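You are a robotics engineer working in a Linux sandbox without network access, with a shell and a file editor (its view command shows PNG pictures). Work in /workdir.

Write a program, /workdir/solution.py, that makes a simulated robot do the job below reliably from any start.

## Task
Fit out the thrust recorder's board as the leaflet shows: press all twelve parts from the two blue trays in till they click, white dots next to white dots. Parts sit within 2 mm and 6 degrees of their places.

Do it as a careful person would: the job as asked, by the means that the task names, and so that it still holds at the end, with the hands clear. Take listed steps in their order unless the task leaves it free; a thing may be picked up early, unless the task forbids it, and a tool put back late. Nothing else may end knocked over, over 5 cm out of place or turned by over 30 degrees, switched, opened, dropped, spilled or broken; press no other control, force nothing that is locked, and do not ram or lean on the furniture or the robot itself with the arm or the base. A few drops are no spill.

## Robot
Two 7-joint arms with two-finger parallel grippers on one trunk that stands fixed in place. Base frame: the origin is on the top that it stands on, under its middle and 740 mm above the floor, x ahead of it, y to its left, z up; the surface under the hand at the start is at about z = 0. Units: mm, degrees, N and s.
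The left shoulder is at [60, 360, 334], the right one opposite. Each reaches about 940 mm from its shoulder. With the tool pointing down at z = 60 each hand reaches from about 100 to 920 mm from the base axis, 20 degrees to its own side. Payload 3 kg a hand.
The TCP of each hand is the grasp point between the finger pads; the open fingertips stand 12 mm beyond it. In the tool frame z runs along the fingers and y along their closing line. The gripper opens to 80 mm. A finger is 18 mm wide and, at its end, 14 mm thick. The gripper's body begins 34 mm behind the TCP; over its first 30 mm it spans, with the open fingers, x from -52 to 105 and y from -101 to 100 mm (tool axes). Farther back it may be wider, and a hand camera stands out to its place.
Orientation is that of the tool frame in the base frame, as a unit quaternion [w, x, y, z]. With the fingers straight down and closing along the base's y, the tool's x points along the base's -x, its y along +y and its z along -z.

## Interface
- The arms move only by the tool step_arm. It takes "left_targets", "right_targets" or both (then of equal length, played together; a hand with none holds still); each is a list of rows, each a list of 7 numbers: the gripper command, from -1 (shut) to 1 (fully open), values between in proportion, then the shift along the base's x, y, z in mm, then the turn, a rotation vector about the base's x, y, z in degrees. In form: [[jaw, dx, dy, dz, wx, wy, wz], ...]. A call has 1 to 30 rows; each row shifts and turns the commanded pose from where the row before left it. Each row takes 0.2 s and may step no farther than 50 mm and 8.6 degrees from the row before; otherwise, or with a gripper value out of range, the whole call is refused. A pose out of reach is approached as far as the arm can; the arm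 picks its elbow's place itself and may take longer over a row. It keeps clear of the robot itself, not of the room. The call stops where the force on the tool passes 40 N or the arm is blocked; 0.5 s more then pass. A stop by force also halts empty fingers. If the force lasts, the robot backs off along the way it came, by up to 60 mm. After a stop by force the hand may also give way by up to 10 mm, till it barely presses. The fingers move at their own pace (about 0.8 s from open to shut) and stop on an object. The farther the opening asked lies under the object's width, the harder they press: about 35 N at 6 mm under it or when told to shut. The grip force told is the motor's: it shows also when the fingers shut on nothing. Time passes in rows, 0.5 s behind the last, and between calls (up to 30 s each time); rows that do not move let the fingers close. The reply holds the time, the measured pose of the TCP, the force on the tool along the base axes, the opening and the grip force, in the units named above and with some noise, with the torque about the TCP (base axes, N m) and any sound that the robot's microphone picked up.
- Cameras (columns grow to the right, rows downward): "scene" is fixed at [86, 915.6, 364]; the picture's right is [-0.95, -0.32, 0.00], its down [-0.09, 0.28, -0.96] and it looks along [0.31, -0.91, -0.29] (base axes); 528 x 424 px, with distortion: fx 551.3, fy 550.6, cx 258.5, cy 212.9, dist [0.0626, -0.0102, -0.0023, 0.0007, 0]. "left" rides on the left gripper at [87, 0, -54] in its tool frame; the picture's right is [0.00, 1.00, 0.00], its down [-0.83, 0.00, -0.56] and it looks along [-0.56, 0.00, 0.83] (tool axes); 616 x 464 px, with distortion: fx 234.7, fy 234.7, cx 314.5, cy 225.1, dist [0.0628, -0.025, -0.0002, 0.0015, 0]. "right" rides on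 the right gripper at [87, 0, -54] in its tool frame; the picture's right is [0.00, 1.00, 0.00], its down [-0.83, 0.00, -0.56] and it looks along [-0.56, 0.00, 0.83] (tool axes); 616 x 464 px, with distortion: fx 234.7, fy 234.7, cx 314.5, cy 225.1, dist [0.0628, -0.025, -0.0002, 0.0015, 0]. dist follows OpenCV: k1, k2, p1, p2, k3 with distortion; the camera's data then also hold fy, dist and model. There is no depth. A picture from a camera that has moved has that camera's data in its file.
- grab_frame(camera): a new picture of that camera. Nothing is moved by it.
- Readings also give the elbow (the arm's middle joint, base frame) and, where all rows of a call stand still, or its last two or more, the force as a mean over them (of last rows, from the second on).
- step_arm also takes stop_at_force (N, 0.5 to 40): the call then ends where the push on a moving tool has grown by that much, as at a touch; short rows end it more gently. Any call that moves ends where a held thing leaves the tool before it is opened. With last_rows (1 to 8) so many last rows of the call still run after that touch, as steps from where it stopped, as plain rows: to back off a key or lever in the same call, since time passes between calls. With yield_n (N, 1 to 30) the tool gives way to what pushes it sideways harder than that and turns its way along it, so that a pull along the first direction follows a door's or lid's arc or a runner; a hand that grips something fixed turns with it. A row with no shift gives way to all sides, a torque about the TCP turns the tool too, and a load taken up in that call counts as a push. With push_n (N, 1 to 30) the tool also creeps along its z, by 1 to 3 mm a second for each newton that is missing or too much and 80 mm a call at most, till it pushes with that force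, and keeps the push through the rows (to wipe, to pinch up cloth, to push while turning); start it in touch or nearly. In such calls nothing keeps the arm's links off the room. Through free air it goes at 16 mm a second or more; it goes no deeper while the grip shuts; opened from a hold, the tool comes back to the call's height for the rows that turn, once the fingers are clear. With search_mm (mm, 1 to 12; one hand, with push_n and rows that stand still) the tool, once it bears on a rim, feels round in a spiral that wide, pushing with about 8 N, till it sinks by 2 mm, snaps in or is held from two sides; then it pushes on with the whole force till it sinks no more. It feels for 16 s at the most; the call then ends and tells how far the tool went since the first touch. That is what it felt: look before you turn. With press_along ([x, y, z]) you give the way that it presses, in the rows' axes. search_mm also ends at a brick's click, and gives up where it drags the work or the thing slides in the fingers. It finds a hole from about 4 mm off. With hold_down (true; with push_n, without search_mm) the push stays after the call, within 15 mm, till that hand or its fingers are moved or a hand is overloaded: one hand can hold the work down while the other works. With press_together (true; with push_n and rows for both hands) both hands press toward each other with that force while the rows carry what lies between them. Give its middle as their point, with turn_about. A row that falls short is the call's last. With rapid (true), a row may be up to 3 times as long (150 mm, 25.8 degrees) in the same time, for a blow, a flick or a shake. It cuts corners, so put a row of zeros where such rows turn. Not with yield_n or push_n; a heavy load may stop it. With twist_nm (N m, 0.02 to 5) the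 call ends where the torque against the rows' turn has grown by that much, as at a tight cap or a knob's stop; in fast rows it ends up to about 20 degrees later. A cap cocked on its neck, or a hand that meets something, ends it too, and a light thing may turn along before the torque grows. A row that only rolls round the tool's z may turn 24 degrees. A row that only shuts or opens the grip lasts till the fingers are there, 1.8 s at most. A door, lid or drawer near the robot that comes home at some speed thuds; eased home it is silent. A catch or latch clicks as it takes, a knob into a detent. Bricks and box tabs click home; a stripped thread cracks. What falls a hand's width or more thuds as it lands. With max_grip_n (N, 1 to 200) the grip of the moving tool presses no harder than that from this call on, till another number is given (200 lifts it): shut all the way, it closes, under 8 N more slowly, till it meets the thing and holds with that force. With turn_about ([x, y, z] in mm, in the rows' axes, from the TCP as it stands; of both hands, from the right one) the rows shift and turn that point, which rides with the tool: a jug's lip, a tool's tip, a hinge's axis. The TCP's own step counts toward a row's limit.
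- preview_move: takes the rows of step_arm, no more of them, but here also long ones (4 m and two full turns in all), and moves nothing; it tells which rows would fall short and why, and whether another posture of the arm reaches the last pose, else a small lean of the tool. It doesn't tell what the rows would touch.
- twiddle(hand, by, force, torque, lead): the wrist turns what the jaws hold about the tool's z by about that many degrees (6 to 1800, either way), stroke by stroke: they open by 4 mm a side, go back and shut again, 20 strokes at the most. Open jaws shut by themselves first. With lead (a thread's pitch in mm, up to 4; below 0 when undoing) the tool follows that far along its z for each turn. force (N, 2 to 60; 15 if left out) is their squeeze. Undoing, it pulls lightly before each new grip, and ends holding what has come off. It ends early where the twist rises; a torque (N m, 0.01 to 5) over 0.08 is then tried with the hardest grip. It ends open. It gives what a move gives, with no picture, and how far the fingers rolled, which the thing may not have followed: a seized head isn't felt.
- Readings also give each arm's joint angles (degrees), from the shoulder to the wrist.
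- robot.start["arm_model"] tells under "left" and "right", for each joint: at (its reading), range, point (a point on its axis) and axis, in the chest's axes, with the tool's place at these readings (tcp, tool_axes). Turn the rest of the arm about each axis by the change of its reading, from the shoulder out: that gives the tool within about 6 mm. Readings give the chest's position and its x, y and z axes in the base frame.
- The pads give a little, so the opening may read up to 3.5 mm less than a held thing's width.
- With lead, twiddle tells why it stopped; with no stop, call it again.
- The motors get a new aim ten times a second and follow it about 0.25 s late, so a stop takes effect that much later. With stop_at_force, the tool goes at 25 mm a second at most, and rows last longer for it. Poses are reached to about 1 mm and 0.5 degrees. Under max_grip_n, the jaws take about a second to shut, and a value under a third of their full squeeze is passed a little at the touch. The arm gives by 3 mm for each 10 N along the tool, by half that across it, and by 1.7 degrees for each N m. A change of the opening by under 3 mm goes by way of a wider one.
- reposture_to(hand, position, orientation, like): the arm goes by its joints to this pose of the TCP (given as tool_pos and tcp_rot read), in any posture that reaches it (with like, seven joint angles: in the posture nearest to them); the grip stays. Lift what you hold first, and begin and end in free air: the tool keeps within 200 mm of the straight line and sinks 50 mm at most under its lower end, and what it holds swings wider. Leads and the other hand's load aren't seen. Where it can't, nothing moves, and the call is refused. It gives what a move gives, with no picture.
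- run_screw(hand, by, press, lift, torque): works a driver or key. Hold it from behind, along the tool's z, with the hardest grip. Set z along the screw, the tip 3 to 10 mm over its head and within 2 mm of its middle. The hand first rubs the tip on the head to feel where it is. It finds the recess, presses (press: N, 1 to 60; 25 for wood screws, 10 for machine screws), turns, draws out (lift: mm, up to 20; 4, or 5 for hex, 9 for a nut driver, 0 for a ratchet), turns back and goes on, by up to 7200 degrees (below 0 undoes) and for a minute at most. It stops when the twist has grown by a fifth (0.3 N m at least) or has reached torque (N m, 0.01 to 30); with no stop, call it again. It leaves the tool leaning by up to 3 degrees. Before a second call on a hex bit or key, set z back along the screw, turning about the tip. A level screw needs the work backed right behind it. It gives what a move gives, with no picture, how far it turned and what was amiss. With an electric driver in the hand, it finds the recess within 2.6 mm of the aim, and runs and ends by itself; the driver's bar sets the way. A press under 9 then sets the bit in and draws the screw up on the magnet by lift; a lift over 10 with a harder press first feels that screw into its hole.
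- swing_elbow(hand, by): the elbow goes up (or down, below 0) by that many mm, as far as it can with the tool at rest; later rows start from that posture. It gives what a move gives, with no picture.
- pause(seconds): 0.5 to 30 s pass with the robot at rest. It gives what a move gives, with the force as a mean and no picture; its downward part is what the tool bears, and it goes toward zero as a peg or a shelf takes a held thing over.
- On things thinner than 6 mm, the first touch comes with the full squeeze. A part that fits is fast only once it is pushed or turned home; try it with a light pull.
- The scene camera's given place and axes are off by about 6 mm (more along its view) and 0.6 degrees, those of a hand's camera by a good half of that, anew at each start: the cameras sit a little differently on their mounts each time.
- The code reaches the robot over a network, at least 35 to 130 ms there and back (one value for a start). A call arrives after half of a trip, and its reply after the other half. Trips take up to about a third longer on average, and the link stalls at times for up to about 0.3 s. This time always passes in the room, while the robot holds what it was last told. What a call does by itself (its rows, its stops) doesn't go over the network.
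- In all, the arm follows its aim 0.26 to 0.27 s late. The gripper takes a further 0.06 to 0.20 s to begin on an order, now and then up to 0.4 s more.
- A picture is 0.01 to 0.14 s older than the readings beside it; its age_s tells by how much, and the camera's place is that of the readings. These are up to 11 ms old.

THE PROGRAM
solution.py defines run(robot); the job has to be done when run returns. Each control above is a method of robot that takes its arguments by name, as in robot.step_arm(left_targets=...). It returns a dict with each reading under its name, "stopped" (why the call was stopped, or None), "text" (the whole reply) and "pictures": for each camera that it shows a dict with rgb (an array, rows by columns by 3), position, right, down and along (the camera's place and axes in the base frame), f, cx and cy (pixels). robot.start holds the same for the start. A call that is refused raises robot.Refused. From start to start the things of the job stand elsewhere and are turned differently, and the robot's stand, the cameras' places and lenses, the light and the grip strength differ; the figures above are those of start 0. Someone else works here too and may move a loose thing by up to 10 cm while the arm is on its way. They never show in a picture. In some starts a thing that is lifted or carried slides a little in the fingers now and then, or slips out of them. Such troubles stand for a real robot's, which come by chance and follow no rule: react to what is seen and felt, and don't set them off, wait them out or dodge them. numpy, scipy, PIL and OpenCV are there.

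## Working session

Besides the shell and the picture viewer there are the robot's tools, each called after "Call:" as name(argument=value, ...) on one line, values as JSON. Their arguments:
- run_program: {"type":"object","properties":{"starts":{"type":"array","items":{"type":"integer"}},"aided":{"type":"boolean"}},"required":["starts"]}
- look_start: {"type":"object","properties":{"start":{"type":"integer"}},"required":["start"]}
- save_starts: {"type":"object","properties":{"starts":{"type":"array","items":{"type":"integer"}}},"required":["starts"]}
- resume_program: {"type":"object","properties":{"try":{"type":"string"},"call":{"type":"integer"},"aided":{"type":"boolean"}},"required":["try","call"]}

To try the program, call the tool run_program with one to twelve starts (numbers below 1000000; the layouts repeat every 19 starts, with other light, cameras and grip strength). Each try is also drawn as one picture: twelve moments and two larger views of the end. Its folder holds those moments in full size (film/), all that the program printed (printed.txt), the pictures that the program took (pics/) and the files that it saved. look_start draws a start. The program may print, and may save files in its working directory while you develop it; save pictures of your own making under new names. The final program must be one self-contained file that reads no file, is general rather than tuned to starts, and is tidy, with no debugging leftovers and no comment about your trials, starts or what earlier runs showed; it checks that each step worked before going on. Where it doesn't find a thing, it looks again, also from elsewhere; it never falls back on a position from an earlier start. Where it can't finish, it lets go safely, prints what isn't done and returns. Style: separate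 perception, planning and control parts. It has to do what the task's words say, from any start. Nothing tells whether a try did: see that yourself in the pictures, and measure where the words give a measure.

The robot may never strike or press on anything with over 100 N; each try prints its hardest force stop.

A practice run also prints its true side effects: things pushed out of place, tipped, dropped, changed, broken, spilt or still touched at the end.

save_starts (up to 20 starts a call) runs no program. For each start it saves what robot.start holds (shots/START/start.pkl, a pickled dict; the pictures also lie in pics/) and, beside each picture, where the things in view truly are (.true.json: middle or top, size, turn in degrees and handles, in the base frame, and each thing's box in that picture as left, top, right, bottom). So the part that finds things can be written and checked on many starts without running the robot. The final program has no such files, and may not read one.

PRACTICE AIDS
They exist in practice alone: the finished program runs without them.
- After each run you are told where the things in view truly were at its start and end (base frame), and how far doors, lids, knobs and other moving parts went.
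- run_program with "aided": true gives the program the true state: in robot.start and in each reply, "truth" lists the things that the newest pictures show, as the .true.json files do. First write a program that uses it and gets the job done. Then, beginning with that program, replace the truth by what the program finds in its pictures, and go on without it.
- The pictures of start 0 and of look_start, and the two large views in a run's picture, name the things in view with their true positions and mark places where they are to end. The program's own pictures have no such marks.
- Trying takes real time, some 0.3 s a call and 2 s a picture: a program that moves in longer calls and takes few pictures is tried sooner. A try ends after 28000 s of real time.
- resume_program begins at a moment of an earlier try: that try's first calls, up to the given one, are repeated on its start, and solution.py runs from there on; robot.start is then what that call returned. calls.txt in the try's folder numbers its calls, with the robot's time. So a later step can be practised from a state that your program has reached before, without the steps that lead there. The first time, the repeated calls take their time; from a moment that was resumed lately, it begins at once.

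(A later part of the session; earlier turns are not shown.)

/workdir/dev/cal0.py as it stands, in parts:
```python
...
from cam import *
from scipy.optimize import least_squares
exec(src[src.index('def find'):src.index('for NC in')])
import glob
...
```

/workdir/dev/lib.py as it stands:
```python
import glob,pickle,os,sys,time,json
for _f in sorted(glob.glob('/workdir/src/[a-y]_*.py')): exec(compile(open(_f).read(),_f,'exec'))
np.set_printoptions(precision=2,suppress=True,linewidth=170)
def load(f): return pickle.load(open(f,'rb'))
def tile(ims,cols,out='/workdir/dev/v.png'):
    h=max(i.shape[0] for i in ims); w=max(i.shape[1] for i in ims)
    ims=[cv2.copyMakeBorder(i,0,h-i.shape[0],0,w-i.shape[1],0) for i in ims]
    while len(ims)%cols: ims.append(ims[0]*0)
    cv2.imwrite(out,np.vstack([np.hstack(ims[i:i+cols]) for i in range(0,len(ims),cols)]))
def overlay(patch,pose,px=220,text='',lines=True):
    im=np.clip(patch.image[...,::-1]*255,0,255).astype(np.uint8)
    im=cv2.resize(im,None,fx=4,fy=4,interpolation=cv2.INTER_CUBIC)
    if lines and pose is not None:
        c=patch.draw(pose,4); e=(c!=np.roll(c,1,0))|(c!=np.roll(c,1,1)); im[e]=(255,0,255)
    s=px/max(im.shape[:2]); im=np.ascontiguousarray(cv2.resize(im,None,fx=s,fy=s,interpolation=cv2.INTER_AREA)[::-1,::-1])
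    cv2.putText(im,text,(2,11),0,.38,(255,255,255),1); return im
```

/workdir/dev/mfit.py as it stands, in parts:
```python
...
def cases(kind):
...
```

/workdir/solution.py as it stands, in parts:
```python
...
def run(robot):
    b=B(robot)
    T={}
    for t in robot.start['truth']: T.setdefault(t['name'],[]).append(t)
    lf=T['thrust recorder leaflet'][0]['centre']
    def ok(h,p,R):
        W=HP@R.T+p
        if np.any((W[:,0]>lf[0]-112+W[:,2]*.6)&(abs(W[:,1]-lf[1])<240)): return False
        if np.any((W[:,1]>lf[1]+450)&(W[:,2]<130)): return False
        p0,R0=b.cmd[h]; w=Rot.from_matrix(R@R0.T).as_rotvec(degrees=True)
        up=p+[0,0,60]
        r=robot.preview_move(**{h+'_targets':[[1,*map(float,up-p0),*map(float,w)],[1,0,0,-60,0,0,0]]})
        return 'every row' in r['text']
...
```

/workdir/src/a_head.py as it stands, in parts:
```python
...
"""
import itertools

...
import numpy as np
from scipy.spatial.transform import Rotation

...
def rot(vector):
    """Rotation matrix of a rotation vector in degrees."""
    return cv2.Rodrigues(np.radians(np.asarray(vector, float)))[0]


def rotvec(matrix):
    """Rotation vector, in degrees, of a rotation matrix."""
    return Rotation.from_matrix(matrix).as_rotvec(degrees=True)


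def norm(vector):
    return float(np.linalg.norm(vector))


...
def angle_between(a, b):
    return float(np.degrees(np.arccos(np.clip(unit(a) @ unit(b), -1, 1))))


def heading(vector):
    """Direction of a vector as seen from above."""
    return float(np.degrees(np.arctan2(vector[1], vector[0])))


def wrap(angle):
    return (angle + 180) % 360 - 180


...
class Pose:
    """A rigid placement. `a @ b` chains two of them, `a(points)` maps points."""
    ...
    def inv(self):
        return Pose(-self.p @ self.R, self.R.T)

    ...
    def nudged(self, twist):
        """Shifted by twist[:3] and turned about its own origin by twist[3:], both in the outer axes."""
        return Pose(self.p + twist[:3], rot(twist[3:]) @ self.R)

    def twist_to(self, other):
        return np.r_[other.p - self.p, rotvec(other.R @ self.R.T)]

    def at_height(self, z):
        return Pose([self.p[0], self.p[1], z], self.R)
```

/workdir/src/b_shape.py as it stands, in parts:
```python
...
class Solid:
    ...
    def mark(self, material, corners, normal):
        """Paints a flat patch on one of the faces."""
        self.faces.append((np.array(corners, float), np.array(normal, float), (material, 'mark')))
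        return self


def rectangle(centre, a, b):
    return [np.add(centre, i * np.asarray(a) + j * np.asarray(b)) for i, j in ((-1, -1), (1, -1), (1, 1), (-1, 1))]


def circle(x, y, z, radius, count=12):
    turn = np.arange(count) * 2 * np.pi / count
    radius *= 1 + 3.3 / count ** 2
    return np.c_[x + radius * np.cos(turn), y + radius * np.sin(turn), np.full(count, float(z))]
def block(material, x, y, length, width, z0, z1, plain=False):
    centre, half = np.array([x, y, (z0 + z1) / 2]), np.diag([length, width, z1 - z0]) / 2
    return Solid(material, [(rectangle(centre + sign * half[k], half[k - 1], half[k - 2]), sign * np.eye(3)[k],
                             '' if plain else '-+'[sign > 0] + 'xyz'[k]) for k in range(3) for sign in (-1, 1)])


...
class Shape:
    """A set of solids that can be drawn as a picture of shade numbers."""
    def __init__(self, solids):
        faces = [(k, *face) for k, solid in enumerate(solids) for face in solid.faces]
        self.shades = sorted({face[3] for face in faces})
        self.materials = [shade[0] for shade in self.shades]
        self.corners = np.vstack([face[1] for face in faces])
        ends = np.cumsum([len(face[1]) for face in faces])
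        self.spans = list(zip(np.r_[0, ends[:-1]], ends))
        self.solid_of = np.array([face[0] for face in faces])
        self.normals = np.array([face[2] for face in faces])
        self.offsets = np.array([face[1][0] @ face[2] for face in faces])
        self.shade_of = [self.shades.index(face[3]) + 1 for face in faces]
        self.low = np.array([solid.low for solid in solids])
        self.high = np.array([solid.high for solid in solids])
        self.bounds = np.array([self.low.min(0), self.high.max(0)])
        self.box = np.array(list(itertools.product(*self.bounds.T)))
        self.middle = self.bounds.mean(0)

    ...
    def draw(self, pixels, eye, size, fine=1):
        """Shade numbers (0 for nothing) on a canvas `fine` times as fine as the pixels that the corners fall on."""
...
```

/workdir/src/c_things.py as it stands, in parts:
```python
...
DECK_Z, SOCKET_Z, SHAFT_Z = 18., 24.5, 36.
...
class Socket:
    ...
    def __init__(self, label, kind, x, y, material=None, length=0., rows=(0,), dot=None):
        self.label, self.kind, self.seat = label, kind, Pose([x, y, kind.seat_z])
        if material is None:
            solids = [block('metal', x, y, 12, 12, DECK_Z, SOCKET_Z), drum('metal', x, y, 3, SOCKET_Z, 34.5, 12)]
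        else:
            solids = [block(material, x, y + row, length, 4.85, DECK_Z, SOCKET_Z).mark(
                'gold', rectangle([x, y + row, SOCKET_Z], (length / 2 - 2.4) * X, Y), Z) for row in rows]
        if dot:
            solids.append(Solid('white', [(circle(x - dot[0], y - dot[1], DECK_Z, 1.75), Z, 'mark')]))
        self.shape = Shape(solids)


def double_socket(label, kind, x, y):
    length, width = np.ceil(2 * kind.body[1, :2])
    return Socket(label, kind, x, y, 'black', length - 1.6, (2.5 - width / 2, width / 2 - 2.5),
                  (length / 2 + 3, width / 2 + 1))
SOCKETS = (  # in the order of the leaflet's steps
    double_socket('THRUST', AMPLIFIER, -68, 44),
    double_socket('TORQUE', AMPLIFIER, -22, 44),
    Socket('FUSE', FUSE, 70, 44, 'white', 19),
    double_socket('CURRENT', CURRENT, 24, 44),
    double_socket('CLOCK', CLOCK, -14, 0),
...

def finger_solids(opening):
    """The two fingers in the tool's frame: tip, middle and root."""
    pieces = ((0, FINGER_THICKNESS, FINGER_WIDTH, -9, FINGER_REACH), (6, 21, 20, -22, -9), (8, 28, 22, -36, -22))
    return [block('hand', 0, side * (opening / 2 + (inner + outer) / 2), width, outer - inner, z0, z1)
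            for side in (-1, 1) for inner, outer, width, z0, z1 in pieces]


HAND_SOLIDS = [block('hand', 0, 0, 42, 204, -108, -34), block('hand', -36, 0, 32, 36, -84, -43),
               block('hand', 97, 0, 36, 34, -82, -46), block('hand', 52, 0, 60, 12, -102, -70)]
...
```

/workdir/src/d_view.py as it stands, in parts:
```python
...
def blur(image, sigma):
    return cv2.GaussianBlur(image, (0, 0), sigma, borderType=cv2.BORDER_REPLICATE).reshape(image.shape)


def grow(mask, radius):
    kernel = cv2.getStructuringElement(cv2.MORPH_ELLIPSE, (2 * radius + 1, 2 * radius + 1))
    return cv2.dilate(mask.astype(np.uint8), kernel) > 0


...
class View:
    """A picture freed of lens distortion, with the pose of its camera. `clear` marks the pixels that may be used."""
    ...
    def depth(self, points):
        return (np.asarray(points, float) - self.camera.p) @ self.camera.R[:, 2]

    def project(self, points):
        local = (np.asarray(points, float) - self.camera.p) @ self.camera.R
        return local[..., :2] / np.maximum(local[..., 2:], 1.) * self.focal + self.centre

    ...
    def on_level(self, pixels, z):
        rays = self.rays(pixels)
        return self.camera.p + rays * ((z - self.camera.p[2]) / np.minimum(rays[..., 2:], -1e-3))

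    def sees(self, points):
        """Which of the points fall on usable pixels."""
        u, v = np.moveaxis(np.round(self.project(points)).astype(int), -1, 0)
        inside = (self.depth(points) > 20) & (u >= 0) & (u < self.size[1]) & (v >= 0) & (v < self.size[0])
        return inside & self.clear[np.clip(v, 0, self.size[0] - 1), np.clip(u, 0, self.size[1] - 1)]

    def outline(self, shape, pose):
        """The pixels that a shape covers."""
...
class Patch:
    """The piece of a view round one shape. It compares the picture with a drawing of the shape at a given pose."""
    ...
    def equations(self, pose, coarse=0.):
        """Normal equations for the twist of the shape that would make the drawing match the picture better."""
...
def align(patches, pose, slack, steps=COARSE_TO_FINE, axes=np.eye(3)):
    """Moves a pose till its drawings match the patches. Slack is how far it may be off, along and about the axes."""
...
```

View /workdir/dev/v.png

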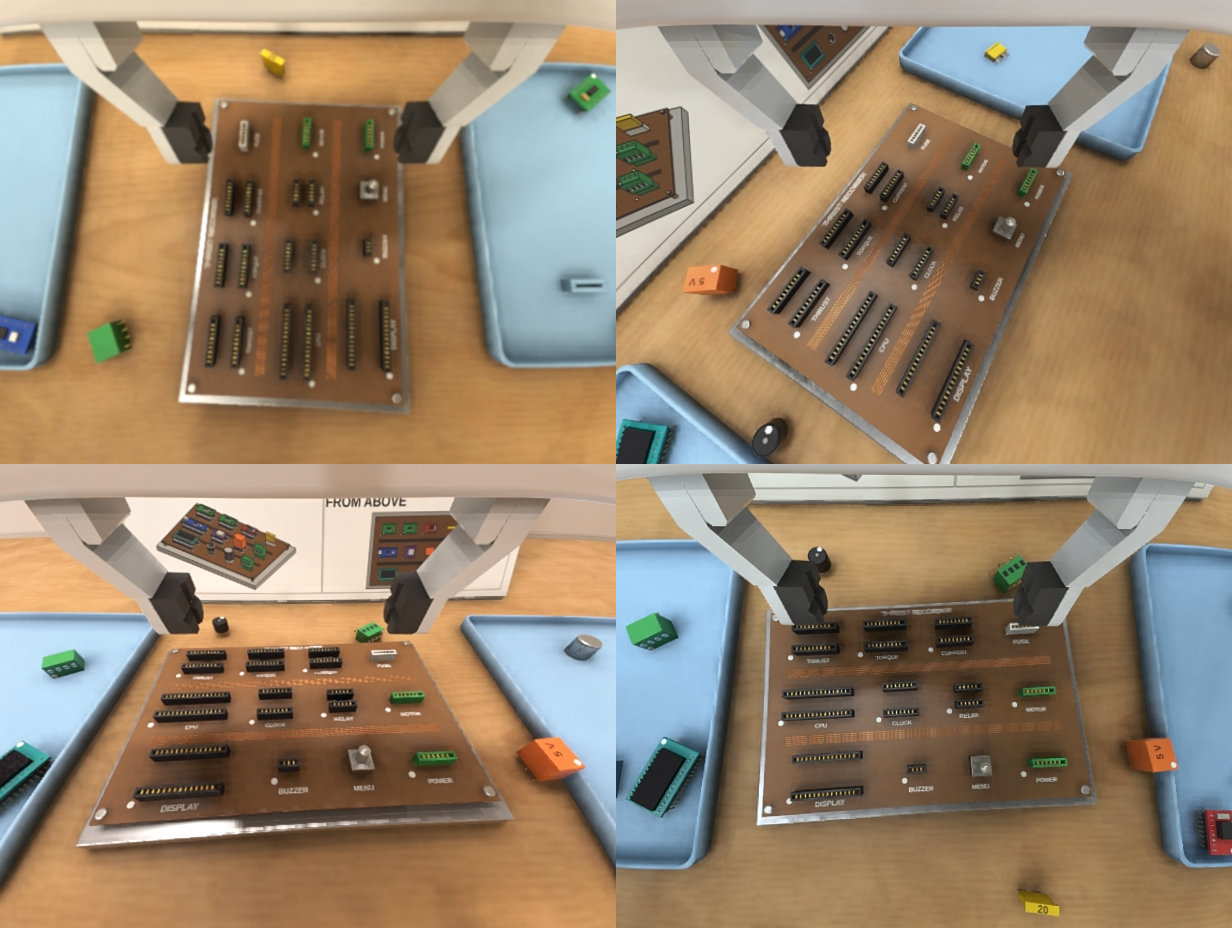

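```bash
cd /workdir; cat > src/e_board.py <<'E'


# ======================================================================================================================
# Perception: the board, and each camera's true place on its hand
# ======================================================================================================================

class Chart:
    """A level rectangle of the room as a picture: columns grow along x and rows along y."""

    def __init__(self, low, high, pitch):
        self.low, self.pitch = np.array(low[:2], float), pitch
        self.size = tuple(np.ceil((np.array(high[:2]) - self.low) / pitch).astype(int)[::-1])

    def places(self, pixels, z=0.):
        flat = np.asarray(pixels, float) * self.pitch + self.low
        return np.concatenate([flat, np.full(flat.shape[:-1] + (1,), float(z))], axis=-1)

    def pixels(self, points):
        return (np.asarray(points, float)[..., :2] - self.low) / self.pitch

    def grid(self, z):
        return self.places(np.dstack(np.mgrid[:self.size[0], :self.size[1]][::-1]), z)

    def lay_out(self, views, z):
        """The views projected on a level, each place from the nearest camera that sees it; and where that is any."""
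        grid = self.grid(z)
        image, nearest = np.zeros(self.size + (3,), np.float32), np.full(self.size, np.inf)
        for view in views:
            distance = np.where(view.sees(grid), np.linalg.norm(grid - view.camera.p, axis=2), np.inf)
            source = blur(view.rgb, max(.3, .4 * self.pitch * view.focal[0] / view.camera.p[2]))
            warped = cv2.remap(source, view.project(grid).astype(np.float32), None, cv2.INTER_LINEAR)
            image[distance < nearest] = warped[distance < nearest]
            nearest = np.minimum(nearest, distance)
        return image, np.isfinite(nearest)


def contrast(image, known, sigma):
    """How much each pixel differs from its surroundings, whatever the light."""
    weight = known.astype(np.float32)[..., None]
    level = np.log(image + .1)
    return weight * np.clip(level - blur(level * weight, sigma) / np.maximum(blur(weight, sigma), 1e-3), -.8, .8)


def best_match(image, pattern):
    """Where a pattern fits a picture best: the likeness, from -1 to 1, and the pixel of the pattern's first corner."""
    likeness = cv2.matchTemplate(image, pattern, cv2.TM_CCORR_NORMED)
    _, best, _, corner = cv2.minMaxLoc(np.nan_to_num(likeness))
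    return best, np.array(corner)


def board_shapes(seated):
    """What is to be seen of the board: the shape of each socket, or of the part in it, in the board's frame."""
    return [socket.fitted if socket in seated else socket.shape for socket in SOCKETS]


def paint_board(project, eye, size, seated):
    """The board in its plain colours, and the pixels that it covers."""
    image, known = np.zeros(size + (3,), np.float32), np.zeros(size, bool)
    for shape in [DECK] + sorted(board_shapes(seated), key=lambda shape: -norm(shape.middle - eye)):
        canvas = shape.draw(project(shape.corners), eye, size)
        colours = np.array([PAINTS[material].colour for material in shape.materials])
        image[canvas > 0] = colours[canvas[canvas > 0] - 1]
        known |= canvas > 0
    return image, known


def search_board(views, seated, low, high):
    """Looks for the board, turned any way, in views from above. Gives its likeness and its rough pose."""
    chart = Chart(low, high, 2.)
    scene = contrast(*chart.lay_out(views, SOCKET_Z), 5.)
    sheet = Chart([-130, -130], [130, 130], .5)
    image, known = paint_board(sheet.pixels, 1e4 * Z, sheet.size, seated)
    image, known = (cv2.resize(a.astype(np.float32), None, fx=.25, fy=.25, interpolation=cv2.INTER_AREA)
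                    for a in (image, known))
    pattern = blur(contrast(image, known > .99, 5.), .8)
    middle = (np.array(pattern.shape[:2]) - 1) / 2 - .375

    def match(yaw):
        turned = cv2.warpAffine(pattern, cv2.getRotationMatrix2D(tuple(middle + .375), -yaw, 1), pattern.shape[:2])
        likeness, corner = best_match(scene, turned)
        return likeness, yaw, corner

    rough = max((match(yaw) for yaw in range(0, 360, 4)), key=lambda found: found[0])[1]
    likeness, yaw, corner = max((match(rough + step) for step in np.arange(-3, 3.5, .5)), key=lambda found: found[0])
    return likeness, Pose(chart.places(corner + middle + .375), rot(Z * yaw))


def track_board(view, board, seated, reach=14):
    """Shifts a rough pose of the board to where a view shows it. Gives the likeness and that pose."""
    image, known = paint_board(lambda points: view.project(board(points)), board.inv()(view.camera.p), view.size, seated)
    known &= view.clear
    if known.sum() < 2000:
        return 0., board
    x, y, width, height = cv2.boundingRect(known.astype(np.uint8))
    pattern = blur(contrast(image, known, 8.), 1.)[y:y + height, x:x + width]
    scene = np.pad(contrast(view.rgb, view.clear & grow(known, 3), 8.), ((reach, reach), (reach, reach), (0, 0)))
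    likeness, corner = best_match(scene[y:y + height + 2 * reach, x:x + width + 2 * reach], pattern)
    middle = np.argwhere(known).mean(0)[::-1]
    return likeness, board.shifted(view.on_level(middle + corner - reach, DECK_Z) - view.on_level(middle, DECK_Z))


def board_patches(view, board, seated):
    """A patch for each socket in view; its neighbours are kept out of it."""
    shapes = board_shapes(seated)
    outlines = [grow(view.outline(shape, board), 2) for shape in shapes]
    layers = np.sum(outlines, axis=0)
    patches = [Patch(view, shape, board, 8, layers > outline) for shape, outline in zip(shapes, outlines)
               if view.depth(board(shape.box)).min() > 20]
    return [patch for patch in patches if patch.usable]


def fit_board(view, board, seated, steps=COARSE_TO_FINE):
    """The exact pose of the board in a view, given a close one; and the patches that it rests on."""
    patches = board_patches(view, board, seated)
    return align(patches, board, np.array([3, 3, .3, .1, .1, 2]), steps), patches


def calibrate(views, board):
    """Finds a camera's offset on its mount, and the board's pose, from views of the empty board from several sides."""
    sights = []
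    for view in views:
        pose = track_board(view, board, ())[1]
        patches = board_patches(view, pose, ())
        pose = align(patches, pose, np.array([6, 6, 6, 2, 2, 2]), COARSE_TO_FINE)
        weight = sum((patch.equations(pose)[0] for patch in patches), np.diag([1e-3] * 6))
        floor = np.diag([.12] * 3 + [.08] * 3) ** 2
        sights.append((view.told, view.camera.inv() @ pose, np.linalg.cholesky(np.linalg.inv(np.linalg.inv(weight) + floor))))

    def unpack(values):
        return Pose().nudged(values[:6]), board.nudged(values[6:])

    def misfit(values):
        mount, pose = unpack(values)
        gaps = [pose.twist_to(told @ mount @ seen) @ root for told, seen, root in sights]
        return np.r_[np.concatenate(gaps), values / np.array([4, 4, 4, .6, .6, .6, 20, 20, .7, .1, .1, 5])]

    solution = least_squares(misfit, np.zeros(12), loss='soft_l1', f_scale=2.)
    return (*unpack(solution.x), float(np.sqrt(np.mean(solution.fun ** 2))))
E
python3 - <<'E'
import re
p='/workdir/src/a_head.py'; s=open(p).read()
s=s.replace("from scipy.spatial","from scipy.optimize import least_squares\nfrom scipy.spatial")
open(p,'w').write(s)
p='/workdir/src/b_shape.py'; s=open(p).read()
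s=s.replace('''        return self


def rectangle''','''        return self

    def shifted(self, shift):
        moved = copy.copy(self)
        moved.faces = [(corners + shift, normal, shade) for corners, normal, shade in self.faces]
        moved.low, moved.high = self.low + shift, self.high + shift
        return moved


def rectangle''')
s=s.replace("        faces = [(k, *face) for k, solid","        self.solids = solids\n        faces = [(k, *face) for k, solid")
open(p,'w').write(s)
p='/workdir/src/a_head.py'; s=open(p).read()
s=s.replace("import itertools","import copy\nimport itertools")
open(p,'w').write(s)
p='/workdir/src/c_things.py'; s=open(p).read()
s=s.replace('''        self.shape = Shape(solids)


def double''','''        self.shape = Shape(solids)
        self.fitted = Shape([solid for solid in solids if solid.high[2] <= SOCKET_Z]
                            + [solid.shifted(self.seat.p) for solid in kind.shape.solids if solid.high[2] > 5.6])


def double''')
s=s.replace('''

def finger_solids''','''DECK = Shape([block('deck', 0, 0, 208, 138, 16.4, DECK_Z)])


def finger_solids''')
s+='''

class Paint:
    """How a material looks: its usual colour, how much shading changes it, and how much white glare it may add."""

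    def __init__(self, colour, shading=.25, glare=.05, tint=.07):
        self.colour = np.array(colour, np.float32)
        spread = shading ** 2 * np.outer(colour, colour) + glare ** 2 + np.diag((tint * self.colour) ** 2 + .015 ** 2)
        self.root = np.linalg.cholesky(np.linalg.inv(spread)).astype(np.float32)

    def likelihood(self, image):
        return np.exp(-.5 * (((image - self.colour) @ self.root) ** 2).sum(-1)) * np.prod(np.diag(self.root)) / 15.75


PAINTS = {
    'black': Paint((.12, .12, .12)), 'white': Paint((.8, .8, .78)), 'metal': Paint((.5, .5, .5)),
    'gold': Paint((.33, .28, .16)), 'green': Paint((.25, .48, .23)), 'red': Paint((.58, .17, .15)),
    'blue': Paint((.17, .25, .5)), 'purple': Paint((.33, .2, .42)), 'teal': Paint((.15, .42, .41)),
    'orange': Paint((.78, .43, .24)), 'yellow': Paint((.75, .63, .12)), 'tan': Paint((.55, .4, .25)),
    'glass': Paint((.1, .1, .11)), 'ribs': Paint((.4, .38, .35)), 'deck': Paint((.45, .3, .18)),
    'tray': Paint((.5, .63, .76)), 'wood': Paint((.66, .48, .28)),
}
'''
open(p,'w').write(s)
E
cd dev; export OMP_NUM_THREADS=1 OPENBLAS_NUM_THREADS=1; cat > t_cal.py <<'E'
from lib import *
C=load('cals.pkl')
for run in ('005_start1','006_start4','006_start16'):
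  for h in ('left','right'):
    ds=[load(f'../runs/{run}/cal_{h}_{i}.pkl') for i in range(5)]
    vs=[View(d['pic']) for d in ds]
    hand=Shape(finger_solids(80)+HAND_SOLIDS[:1])
    for v,d in zip(vs,ds):
        q=d['last'][h+'_tcp_rot']; tool=Pose(d['last'][h+'_tool_pos'],Rotation.from_quat(q,scalar_first=True).as_matrix())
        v.clear&=~grow(v.outline(hand,tool),10)
    t0=time.time(); l,b=search_board(vs[:1],(),(50,-400),(600,450)); t1=time.time()
    m,B,r=calibrate(vs,b)
    print(run,h,round(l,2),b.p,heading(b.R[:,0]).__round__(1),'|',m.p,rotvec(m.R),B.p,rotvec(B.R),round(r,2),round(t1-t0,1),round(time.time()-t1,1)); print('   old',C[run,h], [round(track_board(v,B,())[0],2) for v in vs])
E
python3 t_cal.py
```

```text
005_start1 left 0.31 [339. -83.   0.] -2.0 | [ 1.22 -0.93 -0.12] [ 0.04 -0.11  0.23] [337.11 -80.9   -0.38] [ 0.03 -0.1  -2.93] 0.7 2.1 4.4
   old [  1.59  -0.55  -0.55   0.14  -0.23   0.44 336.74 -80.48  -3.09] [0.42, 0.44, 0.52, 0.48, 0.51]
005_start1 right 0.3 [339. -85.   0.] -2.5 | [ 3.35 -0.42 -4.88] [-0.01 -0.26  0.29] [338.27 -80.16  -0.13] [ 0.06 -0.04 -3.15] 0.71 1.8 4.0
   old [  2.9   -0.74  -5.15  -0.12  -0.1    0.04 337.92 -79.72  -2.82] [0.26, 0.19, 0.33, 0.27, 0.36]
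006_start4 left 0.26 [369.  37.   0.] -89.0 | [ 1.79 -4.66  3.48] [0.37 0.23 0.52] [365.74  39.02  -0.79] [  0.04  -0.12 -90.23] 0.79 1.8 4.2
   old [  2.23  -4.06   2.61   0.49   0.07   0.79 366.09  39.34 -90.47] [0.35, 0.53, 0.49, 0.45, 0.41]
006_start4 right 0.25 [363.  37.   0.] -90.5 | [ 2.25 -0.21  1.34] [-0.16 -0.03  0.17] [365.13  40.25  -0.78] [  0.05  -0.11 -90.4 ] 0.71 1.8 3.8
   old [  1.54   0.55   0.46   0.03   0.23  -0.67 365.48  40.58 -89.45] [0.4, 0.56, 0.53, 0.51, 0.43]
006_start16 left 0.27 [305. 105.   0.] -87.0 | [-2.88  1.12 -0.09] [-0.03 -0.04  0.5 ] [307.31 102.03  -0.89] [  0.06  -0.1  -87.21] 0.83 1.9 4.6
   old [ -2.53   1.86  -1.02   0.13  -0.17   0.62 307.62 102.37 -87.29] [0.43, 0.57, 0.53, 0.51, 0.51]
006_start16 right 0.34 [305.  99.   0.] -87.5 | [ 2.5  -1.54  3.26] [-0.02 -0.41  0.26] [305.74 101.12  -0.61] [  0.04  -0.11 -87.14] 0.77 2.9 6.6
   old [  2.18  -0.89   2.52   0.15  -0.29  -0.09 306.07 101.48 -86.7 ] [0.38, 0.52, 0.43, 0.46, 0.39]
```

```bash
cd /workdir; cat > src/m_room.py <<'E'


# ======================================================================================================================
# Planning: room to move
# ======================================================================================================================

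class Boxes:
    """A set of boxes, each with its middle, its axes (as columns) and its half sizes."""

    def __init__(self, middles=(), axes=(), halves=()):
        self.middles, self.halves = np.reshape(middles, (-1, 3)), np.reshape(halves, (-1, 3))
        self.axes = np.reshape(axes, (-1, 3, 3))

    @classmethod
    def between(cls, low, high, margin=0.):
        low, high = np.reshape(low, (-1, 3)), np.reshape(high, (-1, 3))
        return cls((low + high) / 2, [np.eye(3)] * len(low), (high - low) / 2 + margin)

    @classmethod
    def round(cls, solids, margin=0.):
        return cls.between([solid.low for solid in solids], [solid.high for solid in solids], margin)

    def at(self, pose):
        return Boxes(pose(self.middles), pose.R @ self.axes, self.halves)

    def __add__(self, other):
        return Boxes(*(np.concatenate(pair) for pair in zip((self.middles, self.axes, self.halves),
                                                            (other.middles, other.axes, other.halves))))

    def extents(self):
        return np.einsum('nij,nj->ni', abs(self.axes), self.halves)

    def gap(self, other, enough=10.):
        """A lower bound of the distance between the two sets, up to `enough`; below zero where they overlap."""
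        apart = abs(self.middles[:, None] - other.middles) - self.extents()[:, None] - other.extents()
        i, j = np.nonzero(apart.max(2) < enough)
        if not len(i):
            return enough
        one, two = self.axes[i].transpose(0, 2, 1), other.axes[j].transpose(0, 2, 1)
        lines = np.concatenate([one, two, np.cross(one[:, :, None], two[:, None]).reshape(-1, 9, 3)], axis=1)
        lengths = np.linalg.norm(lines, axis=2)
        gaps = (abs(lines @ (self.middles[i] - other.middles[j])[..., None])
                - abs(lines @ self.axes[i]) @ self.halves[i][..., None]
                - abs(lines @ other.axes[j]) @ other.halves[j][..., None])[..., 0]
        return min(enough, float(np.where(lengths > .05, gaps / np.maximum(lengths, .05), -np.inf).max(1).min()))


HAND_BOXES = Boxes.round(HAND_SOLIDS, 2.) + Boxes.round(WRIST_SOLIDS, 5.)
TABLE = Boxes.between([-500, -1500, -100], [1500, 1500, 0])
TRUNK = Boxes.between([[-110, -110, 0], [-100, 250, 0], [-100, -470, 0]], [[110, 110, 300], [150, 470, 420], [150, -250, 420]])


@functools.lru_cache(maxsize=None)
def hand_boxes(opening):
    return Boxes.round(finger_solids(opening)) + HAND_BOXES


DOWN = np.diag([-1., 1, -1])
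SHOULDERS = {'left': np.array([60., 360, 334]), 'right': np.array([60., -360, 334])}
WRIST_MIDDLE, WRIST_RANGE = {'left': -45., 'right': 45.}, 160.
NEAREST_REACH, FARTHEST_REACH = 265., 790.


def hand_turn(yaw, tilt=0., roll=0.):
    """The tool's axes: fingers down, tilted with the camera's side down, rolled with one finger down, and turned."""
    return rot(Z * yaw) @ rot(X * roll) @ rot(-Y * tilt) @ DOWN


def yaw_of(pose):
    return heading(pose.R[:, 1]) - 90


def bearing(hand, point):
    return heading(point - SHOULDERS[hand])


def wrist_turn(hand, pose):
    """How far the wrist is turned from the middle of its range."""
    return wrap(yaw_of(pose) - bearing(hand, pose.p) - WRIST_MIDDLE[hand])


def radius_of(hand, pose):
    """How far the wrist stands out from the shoulder, as seen from above."""
    return norm((pose.p - 150 * pose.R[:, 2] - SHOULDERS[hand])[:2])


def within_reach(hand, pose):
    return NEAREST_REACH < radius_of(hand, pose) < FARTHEST_REACH and abs(wrist_turn(hand, pose)) < WRIST_RANGE


def sweep(hand, start, end, pace=40.):
    """Poses from one to another, on a way that keeps off the shoulder and doesn't wind the wrist up."""
    shoulder = SHOULDERS[hand]
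    turns = [wrist_turn(hand, pose) + WRIST_MIDDLE[hand] for pose in (start, end)]
    leans = [rotvec(rot(-Z * yaw_of(pose)) @ pose.R @ DOWN) for pose in (start, end)]
    least = min(norm((pose.p - shoulder)[:2]) for pose in (start, end))
    count = int(np.ceil(max(norm(end.p - start.p) / pace, (abs(turns[1] - turns[0]) + norm(leans[1] - leans[0])) / 10, 1)))
    poses = []
    for share in np.arange(1, count) / count:
        out = start.p + share * (end.p - start.p) - shoulder
        out[:2] *= max(1, min(least, 320) / norm(out[:2]))
        yaw = heading(out) + turns[0] + share * (turns[1] - turns[0])
        poses.append(Pose(shoulder + out, rot(Z * yaw) @ rot(leans[0] + share * (leans[1] - leans[0])) @ DOWN))
    return poses + [end]


def route(hand, start, end, is_free):
    """A free way between two poses: straight if that will do, else up, over and down. None if there is none."""
    near = norm(end.p - start.p) < 150
    for height in (0,) * near + (110, 160, 240, 340):
        marks = [start, start.at_height(max(height, start.p[2])), end.at_height(max(height, end.p[2])), end]
        way = [pose for a, b in zip(marks, marks[1:]) if norm(a.twist_to(b)) > .01 for pose in sweep(hand, a, b, 25.)]
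        if all(is_free(pose) for pose in way[:-1]):
            return way or [end]
    return None
E
cat > src/r_arm.py <<'E'


# ======================================================================================================================
# Control: the arms
# ======================================================================================================================

class Setback(Exception):
    """A step did not work out; the message tells how."""


def rows_along(start, way, jaw, pace=45., turn=8.):
    """Rows of step_arm that lead through the poses."""
    rows = []
    for pose in way:
        twist = start.twist_to(pose)
        count = int(np.ceil(max(norm(twist[:3]) / pace, norm(twist[3:]) / turn, 1)))
        rows += [[jaw, *map(float, twist / count)]] * count
        start = pose
    return rows


class Arm:
    """One arm with its hand and its camera. Every move is laid out from where the hand is measured to be."""

    def __init__(self, robot, name, readings):
        self.robot, self.name, self.readings = robot, name, readings
        self.opening = FULL_OPENING
        self.mount = Pose()
        self.eye = self.pose.inv() @ View(robot.start['pictures'][name]).told

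    def reading(self, what):
        return self.readings[f'{self.name}_{what}']

    @property
    def pose(self):
        return Pose(self.reading('tool_pos'), Rotation.from_quat(np.roll(self.reading('tcp_rot'), -1)).as_matrix())

    @property
    def width(self):
        return float(self.reading('gripper_width'))

    @property
    def force(self):
        return np.array(self.reading('ft_force'), float)

    @property
    def jaw(self):
        return float(np.clip(2 * self.opening / FULL_OPENING - 1, -1, 1))

    def still(self, count):
        return [[self.jaw, 0, 0, 0, 0, 0, 0]] * count

    def play(self, rows, **options):
        """Runs the rows; gives the reason if they were stopped."""
        for first in range(0, len(rows), 30):
            self.readings.update(self.robot.step_arm(**{f'{self.name}_targets': rows[first:first + 30]}, **options))
            if self.readings['stopped']:
                return self.readings['stopped']
        return None

    def follow(self, way, pace=45., rest=1):
        """Moves through free air."""
        stopped = self.play(rows_along(self.pose, way, self.jaw, pace) + self.still(rest))
        miss = self.pose.twist_to(way[-1])
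        if stopped or norm(miss[:3]) > 6 or norm(miss[3:]) > 4:
            raise Setback(f'the {self.name} hand did not get where it was sent ({stopped or "out of reach"})')

    def settle(self, pose, within=.4):
        for _ in range(4):
            miss = self.pose.twist_to(pose)
            if norm(miss[:3]) < within and norm(miss[3:]) < .5:
                break
            self.follow([pose])

    def feel(self, shift, force, pace=3.):
        """Moves slowly by the shift, or till it meets that force; tells whether it met it."""
        return bool(self.play(rows_along(self.pose, [self.pose.shifted(shift)], self.jaw, pace), stop_at_force=force))

    def set_opening(self, opening, **options):
        self.opening = opening
        self.play(self.still(2), **options)

    def can_follow(self, way):
        """Asks the robot whether the arm gets through all these poses."""
        way = way[::-1][::int(np.ceil(len(way) / 28))][::-1]
        rows = rows_along(self.pose, way, self.jaw, 1e4, 1e4)
        try:
            return 'every row' in self.robot.preview_move(**{f'{self.name}_targets': rows})['text']
        except self.robot.Refused:
            return False

    def look(self):
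        """A new view from the hand's camera, with the hand itself masked out."""
        view = View(self.robot.grab_frame(camera=self.name)['pictures'][self.name], self.mount)
        view.tool = view.told @ self.eye.inv()
        view.clear &= ~grow(view.outline(Shape(finger_solids(self.width) + HAND_SOLIDS[:1]), view.tool), 4)
        return view
E
sed -i 's/^import itertools/import functools\nimport itertools/' src/a_head.py
cat > src/f_parts.py <<'E'


# ======================================================================================================================
# Perception: the parts
# ======================================================================================================================

LEVEL_AND_TURNED = np.array([4, 4, 1.5, 4, 4, 8.])


def rests(kind):
    """The ways in which a part may lie, each with how unlikely it is: on its pins, a side, an end or its head."""
    upright, head = (np.eye(3), 0.), (rot(X * 180), 1.)
    if kind.is_flat:
        return [upright, head]
    if kind.is_round:
        return [upright, head] + [(rot(X * 90) @ rot(Z * roll), .5) for roll in (range(0, 360, 90) if kind.key else [0])]
    signs = (1, -1) if kind.key == 360 else (1,)
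    return [upright, head] + [(rot(axis * 90 * sign), odds) for axis, odds in ((X, 0.), (Y, 1.)) for sign in signs]


class Evidence:
    """For the pixels of a patch, how much better each material explains them than the ground does."""

    def __init__(self, patch):
        self.patch, self.maps = patch, {}
        image = patch.image
        self.ground = sum(PAINTS[name].likelihood(image) for name in ('wood', 'tray')) / 2

    def of(self, material):
        if material not in self.maps:
            odds = (PAINTS[material].likelihood(self.patch.image) + .3) / (self.ground + .3)
            self.maps[material] = (np.log(odds) * self.patch.clear).astype(np.float32)
        return self.maps[material]

    def scores(self, shape, pose, reach=0):
        """The evidence for a shape at a pose, for each shift of its drawing by up to so many pixels."""
        self.patch.shape = shape
        canvas = self.patch.draw(pose)
        x, y, width, height = cv2.boundingRect(canvas)
        total = np.zeros((2 * reach + 1,) * 2, np.float32)
        if not width:
            return total
        materials = np.array([''] + shape.materials)[canvas[y:y + height, x:x + width]]
        for material in set(shape.materials):
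            mask = (materials == material).astype(np.float32)
            if mask.any():
                field = np.pad(self.of(material), reach)[y:y + height + 2 * reach, x:x + width + 2 * reach]
                total += cv2.matchTemplate(field, mask, cv2.TM_CCORR)
        return total


def recognise(kind, views, place, floor):
    """The pose of a part of this kind near a place, and the evidence for it."""
    shape = kind.shape
    room = Shape([block('', 0, 0, *[norm(np.ptp(shape.bounds, axis=0)) + 8] * 2, 0, 22)])
    clues = [Evidence(patch) for patch in (Patch(view, room, Pose([*place[:2], floor]), 6) for view in views) if patch.usable]
    if not clues:
        return None, 0.
    offsets = np.stack(np.meshgrid(*[np.arange(-7, 7.1, .7)] * 2, [0]), -1).reshape(-1, 3)
    guesses = []
    for rest, odds in rests(kind):
        for yaw in range(0, 360 if kind.key or abs(rest[2, 2]) < .5 else 1, 12):
            turn = rot(Z * yaw) @ rest
            middle = np.array([*place[:2], floor + np.ptp(shape.box @ turn[2]) / 2])
            pose = Pose(middle - turn @ shape.middle, turn)
            total = 0
            for clue in clues:
                shifts = np.round(clue.patch.view.project(middle + offsets) - clue.patch.view.project(middle)).astype(int)
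                reach = abs(shifts).max()
                total = total + clue.scores(shape, pose, reach)[shifts[:, 1] + reach, shifts[:, 0] + reach]
            guesses.append((total.max() * (1 - .03 * odds), odds, pose.shifted(offsets[total.argmax()])))
    tried = []
    for _, odds, pose in sorted(guesses, key=lambda guess: -guess[0]):
        if len(tried) < 4 and all(norm(pose.twist_to(other)[3:]) > 35 for _, other in tried):
            pose = align([Patch(clue.patch.view, shape, pose) for clue in clues], pose, LEVEL_AND_TURNED, (2., 1., 1., 0., 0., 0.))
            tried.append((sum(float(clue.scores(shape, pose)[0, 0]) for clue in clues) * (1 - .03 * odds), pose))
    score, pose = max(tried, key=lambda found: found[0])
    recognise.tried = tried
    return align([Patch(clue.patch.view, shape, pose) for clue in clues], pose, LEVEL_AND_TURNED, FINE[1:]), score
E
cd dev; export OMP_NUM_THREADS=1 OPENBLAS_NUM_THREADS=1; cat > t_rec.py <<'E'
from lib import *
import mfit
ims=[]
for name,kind in [('amplifier',AMPLIFIER),('current',CURRENT),('processor',PROCESSOR),('clock',CLOCK),('display',DISPLAY),('relay',RELAY),('buzzer',BUZZER),('terminal',PLUG),('fuse',FUSE),('menu',KNOB)]:
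    for run,vs,t in mfit.cases(name):
        vs=[View.__new__(View) for v in vs[:2] if 1] and [(lambda w:(w.__dict__.update(v.__dict__),w)[1])(View.__new__(View)) for v in (vs[1],vs[-1])]
        t0=time.time(); pose,sc=recognise(kind,vs,np.array(t['centre'])+[3,-2,0],2.)
        print(name,run,pose(kind.shape.middle)-t['centre'],round(wrap(heading(pose.R[:,0])-t['yaw']),1),round(angle_between(pose.R[:,2],Z)),t['tilt'],[round(s) for s,_ in recognise.tried],round(time.time()-t0,1))
        ims+=[overlay(Patch(v,kind.shape,pose),pose,150) for v in vs]
tile(ims,10)
E
python3 t_rec.py
```

```text
amplifier 005_start1 [-1.3  -0.63  0.41] -1.6 5 0 [30338, 26074, 15847, 13563] 2.0
amplifier 005_start1 [0.07 0.19 1.03] -0.3 1 0 [31056, 26287, 21894, 18550] 1.6
current 005_start1 [0.23 0.56 0.03] 0.3 3 0 [33813, 23024, 19941, 19337] 1.3
processor 005_start1 [-1.   -0.53  0.37] -1.2 5 0 [-7473, -11614, -11533, -14060] 2.0
processor 006_start16 [1.32 1.98 1.22] -0.8 6 0 [-5967, -8829, -17972, -17972] 2.1
clock 006_start4 [ 0.66 -0.52 -2.19] 0.5 6 1 [48762, 38545, 37441, 37061] 1.3
display 006_start4 [-1.21  0.2  -3.76] -0.5 21 0 [79315, 72832, 52912, 39406] 2.2
display 006_start16 [ 0.4  -0.05 -1.14] -1.5 23 0 [59156, 52238, 35906, 32550] 2.1
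relay 006_start16 [-0.37  0.45 -0.24] 0.3 1 0 [4882, 3704, 3671, 3446] 2.3
buzzer 005_start1 [-2.18  1.75 -2.37] 19.4 6 90 [19545, 19329, 19218, 19081] 1.6
buzzer 006_start4 [ 0.46 -0.8  -1.42] -7.5 3 0 [12747, 12887, 11992, 10907] 1.3
terminal 005_start1 [-0.72 -0.57  0.43] -0.0 90 90 [17880, 16978, 14865, 14754] 2.8
terminal 005_start1 [-0.92 -0.54  1.14] -180.0 92 90 [20581, 18804, 18303, 17523] 2.4
fuse 006_start4 [-0.67  0.52  1.06] 0.5 93 87 [7758, 2675, 2110, 1685] 1.1
fuse 006_start16 [-0.26  0.1   0.22] 179.7 2 0 [3019, 3019, 2360, 1931] 0.9
menu 005_start1 [-0.41  1.14 -5.22] 123.2 94 0 [19762, 18958, 19471, 19437] 0.9
menu 006_start16 [ 0.21 -1.01 -0.87] -16.7 4 0 [8719, 4580, 2437, 1625] 1.1
```

```bash
cd /workdir; cat > src/n_sight.py <<'E'


# ======================================================================================================================
# Planning: where to look from
# ======================================================================================================================

EYE_PLACE, EYE_SLANT = np.array([87., 0, -54]), 34.


def vantage(target, yaw, tilt, slant, distance):
    """The tool's pose from which its camera sees a target from that distance, and that far from straight above."""
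    turn = hand_turn(yaw, tilt)
    return Pose(target - distance * hand_turn(yaw, slant)[:, 2] - turn @ EYE_PLACE, turn)


def survey_poses(hand):
    side = np.sign(SHOULDERS[hand][1])
    return [vantage(np.array([390, side * y, 0]), 0, -EYE_SLANT, 0, 340) for y in (80, 250, 420)]


def parking_pose(hand):
    return Pose([430, 1.1 * SHOULDERS[hand][1], 470], DOWN)


def calibration_poses(hand, board):
    """For each of several quite different views of the board, the poses that would do, the best first."""
    ahead = bearing(hand, board.p) / 3
    wishes = ((0, -32, 0, 50), (0, 8, 0, -50), (-75, -15, 0, 0), (-35, -30, -40, -40), (35, 0, -20, 40), (75, -15, 0, 0))
    return [[vantage(board.p + [x, y, DECK_Z], ahead + yaw * share, tilt, tilt + EYE_SLANT - 4, distance)
             for distance, share in ((155, 1), (185, 1), (185, .6), (230, .6))] for yaw, tilt, x, y in wishes]


def close_poses(hand, target, slant, near):
    """Poses for a close look at a place on the table, the best first; they are best with the yaw of the near pose."""
    choices = []
    for yaw, lean, distance in itertools.product(range(-180, 180, 20), (0, 14, -14), (130, 160, 200)):
        pose = vantage(target, yaw, .6 * slant - 23 + lean, slant, distance)
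        cost = abs(wrist_turn(hand, pose) - wrist_turn(hand, near)) / 60 + abs(lean) / 14 + (distance - 130) / 10
        if within_reach(hand, pose):
            choices.append((cost + abs(wrist_turn(hand, pose)) / 200, pose))
    return [pose for _, pose in sorted(choices, key=lambda choice: choice[0])]
E
cat > dev/x_common.py <<'E'

import pickle, time
np.set_printoptions(precision=2,suppress=True,linewidth=170)
LOG=open('log.txt','w')
def log(*a): print(*a,file=LOG,flush=True)
class Spy:
    def __init__(s,robot):
        s.r=robot; s.start=robot.start; s.Refused=robot.Refused; s.truth={}; s.pic=None; s.take(robot.start)
    def take(s,r):
        T={}
        for t in r.get('truth') or []: T.setdefault(t['name'],[]).append(t)
        for n,L in T.items():
            old=[o for o in s.truth.get(n,[]) if all(norm(np.subtract(o['centre'],t['centre']))>12 for t in L)]
            s.truth[n]=(L+old)[:2 if any(k in n for k in('amplifier','plug','tray')) else 1]
        s.now=r.get('truth')
    def __getattr__(s,n):
        def f(**k):
            r=getattr(s.r,n)(**k); s.take(r); s.reply=r
            if n=='grab_frame': s.pic=r['pictures'][k['camera']]
            return r
        return f
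class X_:
    def __init__(s,robot):
        s.robot=Spy(robot); s.readings=dict(robot.start)
        s.arms={h:Arm(s.robot,h,s.readings) for h in SHOULDERS}
    def room(s):
        t=s.robot.truth['thrust recorder leaflet'][0]; P=Pose([*t['centre'][:2],0],rot(Z*(t['yaw']+90)))
        lf=Boxes.between([0,-210,0],[200,210,310],6).at(P@Pose([-96.5,0,0],rot(Y*31)))
        return TABLE+TRUNK+lf+Boxes.between([[100,-900,0],[100,t['centre'][1]+420,0]],[[600,900,24],[600,900,72]])
    def go(s,h,poses,room=None):
        a=s.arms[h]; room=room or s.room(); free=lambda p:hand_boxes(a.opening).at(p).gap(room)>0
        for p in poses:
            if within_reach(h,p) and free(p):
                way=route(h,a.pose,p,free)
                if way and a.can_follow(way): a.follow(way,rest=2); return True
        return False
    def shot(s,h,name):
        a=s.arms[h]; v=a.look()
        pickle.dump({'pic':s.robot.pic,'truth':s.robot.now,'hand':h,'eye':(a.eye.p,a.eye.R),'mount':(a.mount.p,a.mount.R),'width':a.width,'tool':(a.pose.p,a.pose.R)},open(name+'.pkl','wb'))
        return v
    def begin(s):
        views=[]
        for h,a in s.arms.items():
            for i,p in enumerate(survey_poses(h)):
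                a.follow(sweep(h,a.pose,p),rest=2); views.append(s.shot(h,f'survey_{h}_{i}'))
            a.follow(sweep(h,a.pose,parking_pose(h)))
        l,board=search_board(views,(),(50,-450),(620,500)); log('board',l,board.p,heading(board.R[:,0]))
        s.board={}
        for h,a in s.arms.items():
            vs=[s.shot(h,f'cal_{h}_{i}') for i,ps in enumerate(calibration_poses(h,board)) if s.go(h,ps)]
            a.mount,s.board[h],r=calibrate(vs,board); log(h,len(vs),a.mount.p,rotvec(a.mount.R),s.board[h].p,rotvec(s.board[h].R),r)
            s.go(h,[parking_pose(h)])
        pickle.dump({h:(a.mount.p,a.mount.R,s.board[h].p,s.board[h].R) for h,a in s.arms.items()},open('mounts.pkl','wb'))
KN={'amplifier':AMPLIFIER,'current':CURRENT,'processor':PROCESSOR,'clock':CLOCK,'display':DISPLAY,'relay':RELAY,'buzzer':BUZZER,'terminal':PLUG,'fuse':FUSE,'menu':KNOB}
E
cat > dev/x_data.py <<'E'

def run(robot):
    x=X_(robot); x.begin()
    pickle.dump(x.robot.truth,open('truth.pkl','wb'))
    todo=[(n.split()[1]+str(j),t) for n,L in x.robot.truth.items() for j,t in enumerate(L) if n.split()[1] in KN]
    log(len(todo))
    for rnd in (0,1):
      for h,a in x.arms.items():
        for n,t in sorted(todo,key=lambda o:o[1]['centre'][1]):
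            c=np.array(t['centre']); 
            if rnd==0 and ((c[1]>0)==(h=='left'))==(min(norm((c-q)[:2]) for q in SHOULDERS.values())<250): continue
            ok=0
            for i,slant in enumerate((5,38)):
                try:
                    if x.go(h,close_poses(h,c,slant,a.pose)[:60]): x.shot(h,f'{n}_{i}'); ok+=1
                except Setback as e: log(n,e)
            log(h,n,c,ok)
            if ok==2: todo.remove((n,t))
        x.go(h,[parking_pose(h)])
    print('left over',[n for n,t in todo])
E
cat > dev/mk.sh <<'E'
#!/bin/bash
# usage: mk.sh [extra files]  -> solution.py
cd /workdir; cat src/[a-y]_*.py "$@" > solution.py; python3 -m py_compile solution.py && wc -l solution.py
E
chmod +x dev/mk.sh; dev/mk.sh dev/x_common.py dev/x_data.py
```

```text
1040 solution.py
```

Call:
run_program(starts=[0,4], aided=true)

```text
start 0: the program ran to its end; ended at 207 s after 133 calls; force stops 0; side effects: none; picture: runs/007_start0/film.png
truly, at the start (base frame, mm): recorder carrier board middle [356.0, 4.0, 18.0], turned -94.0 degrees; blue processor module middle [183.0, 145.0, 6.0], turned 132.0 degrees; green amplifier module middle [452.0, 246.0, 9.0], turned -74.0 degrees; green amplifier module middle [242.0, -242.0, 5.0], turned -92.0 degrees; red current module middle [481.0, -83.0, 6.0], turned 45.0 degrees; purple clock module middle [255.0, 399.0, 6.0], turned 114.0 degrees; teal display module middle [479.0, 103.0, 6.0], turned -38.0 degrees; orange relay middle [471.0, -32.0, 10.0], turned -156.0 degrees; black buzzer middle [492.0, 25.0, 8.0], turned 59.0 degrees; yellow fuse middle [346.0, -340.0, 6.0], turned -39.0 degrees; green terminal plug middle [405.0, -263.0, 10.0], turned -103.0 degrees; green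 terminal plug middle [382.0, 196.0, 10.0], turned 71.0 degrees; silver menu knob middle [205.0, 29.0, 8.0], turned 47.0 degrees; thrust recorder leaflet middle [615.0, -10.0, 133.0], turned -90.0 degrees; blue parts tray middle [365.0, -265.0, 7.0], turned -90.0 degrees; yellow duster middle [341.0, -594.0, 17.0]
truly, at the end (base frame, mm): recorder carrier board middle [356.0, 4.0, 18.0], turned -94.0 degrees; blue processor module middle [183.0, 145.0, 6.0], turned 132.0 degrees; green amplifier module middle [452.0, 246.0, 9.0], turned -74.0 degrees; red current module middle [481.0, -83.0, 6.0], turned 45.0 degrees; purple clock module middle [255.0, 399.0, 6.0], turned 114.0 degrees; teal display module middle [486.0, 74.0, 6.0], turned -38.0 degrees; orange relay middle [471.0, -32.0, 10.0], turned -156.0 degrees; black buzzer middle [492.0, 25.0, 8.0], turned 59.0 degrees; green terminal plug middle [405.0, -263.0, 10.0], turned -103.0 degrees; green terminal plug middle [382.0, 196.0, 10.0], turned 71.0 degrees; silver menu knob middle [205.0, 29.0, 8.0], turned 47.0 degrees; blue module tray middle [365.0, 245.0, 7.0], turned -90.0 degrees; teal junior t-shirt middle [366.0, 550.0, 38.0]; white laundry tub middle [360.0, 560.0, 35.0], turned 0.0 degrees
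left over ['clock0']

start 4: the program ran to its end; ended at 164 s after 224 calls; force stops 0; side effects: none; picture: runs/007_start4/film.png
truly, at the start (base frame, mm): recorder carrier board middle [365.0, 40.0, 18.0], turned -90.0 degrees; blue processor module middle [193.0, 234.0, 6.0], turned -140.0 degrees; green amplifier module middle [268.0, 385.0, 9.0], turned 90.0 degrees; green amplifier module middle [487.0, -297.0, 5.0], turned 93.0 degrees; red current module middle [408.0, -275.0, 10.0], turned 164.0 degrees; purple clock module middle [298.0, 264.0, 12.0], turned -40.0 degrees; teal display module middle [432.0, 220.0, 10.0], turned -65.0 degrees; orange relay middle [467.0, 128.0, 10.0], turned 34.0 degrees; black buzzer middle [380.0, 173.0, 8.0], turned 66.0 degrees; yellow fuse middle [398.0, -165.0, 6.0], turned 75.0 degrees; green terminal plug middle [389.0, -341.0, 6.0], turned -3.0 degrees; green terminal plug middle [253.0, 146.0, 6.0], turned -97.0 degrees; silver menu knob middle [223.0, -264.0, 8.0], turned 90.0 degrees; thrust recorder leaflet middle [606.0, 19.0, 133.0], turned -90.0 degrees; blue module tray middle [365.0, 295.0, 7.0], turned -90.0 degrees; blue parts tray middle [365.0, -215.0, 7.0], turned -90.0 degrees
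truly, at the end (base frame, mm): recorder carrier board middle [365.0, 40.0, 18.0], turned -90.0 degrees; blue processor module middle [193.0, 234.0, 6.0], turned -140.0 degrees; green amplifier module middle [268.0, 385.0, 9.0], turned 90.0 degrees; purple clock module middle [298.0, 264.0, 12.0], turned -40.0 degrees; teal display module middle [432.0, 220.0, 10.0], turned -65.0 degrees; orange relay middle [467.0, 128.0, 10.0], turned 34.0 degrees; black buzzer middle [380.0, 173.0, 8.0], turned 66.0 degrees; green terminal plug middle [253.0, 146.0, 6.0], turned -97.0 degrees; silver menu knob middle [223.0, -264.0, 8.0], turned 90.0 degrees; blue module tray middle [365.0, 295.0, 7.0], turned -90.0 degrees; teal junior t-shirt middle [366.0, 599.0, 38.0]; white laundry tub middle [360.0, 610.0, 35.0], turned 0.0 degrees; thrust recorder leaflet middle [606.0, 19.0, 133.0], turned -90.0 degrees
left over ['processor0', 'menu0']
```

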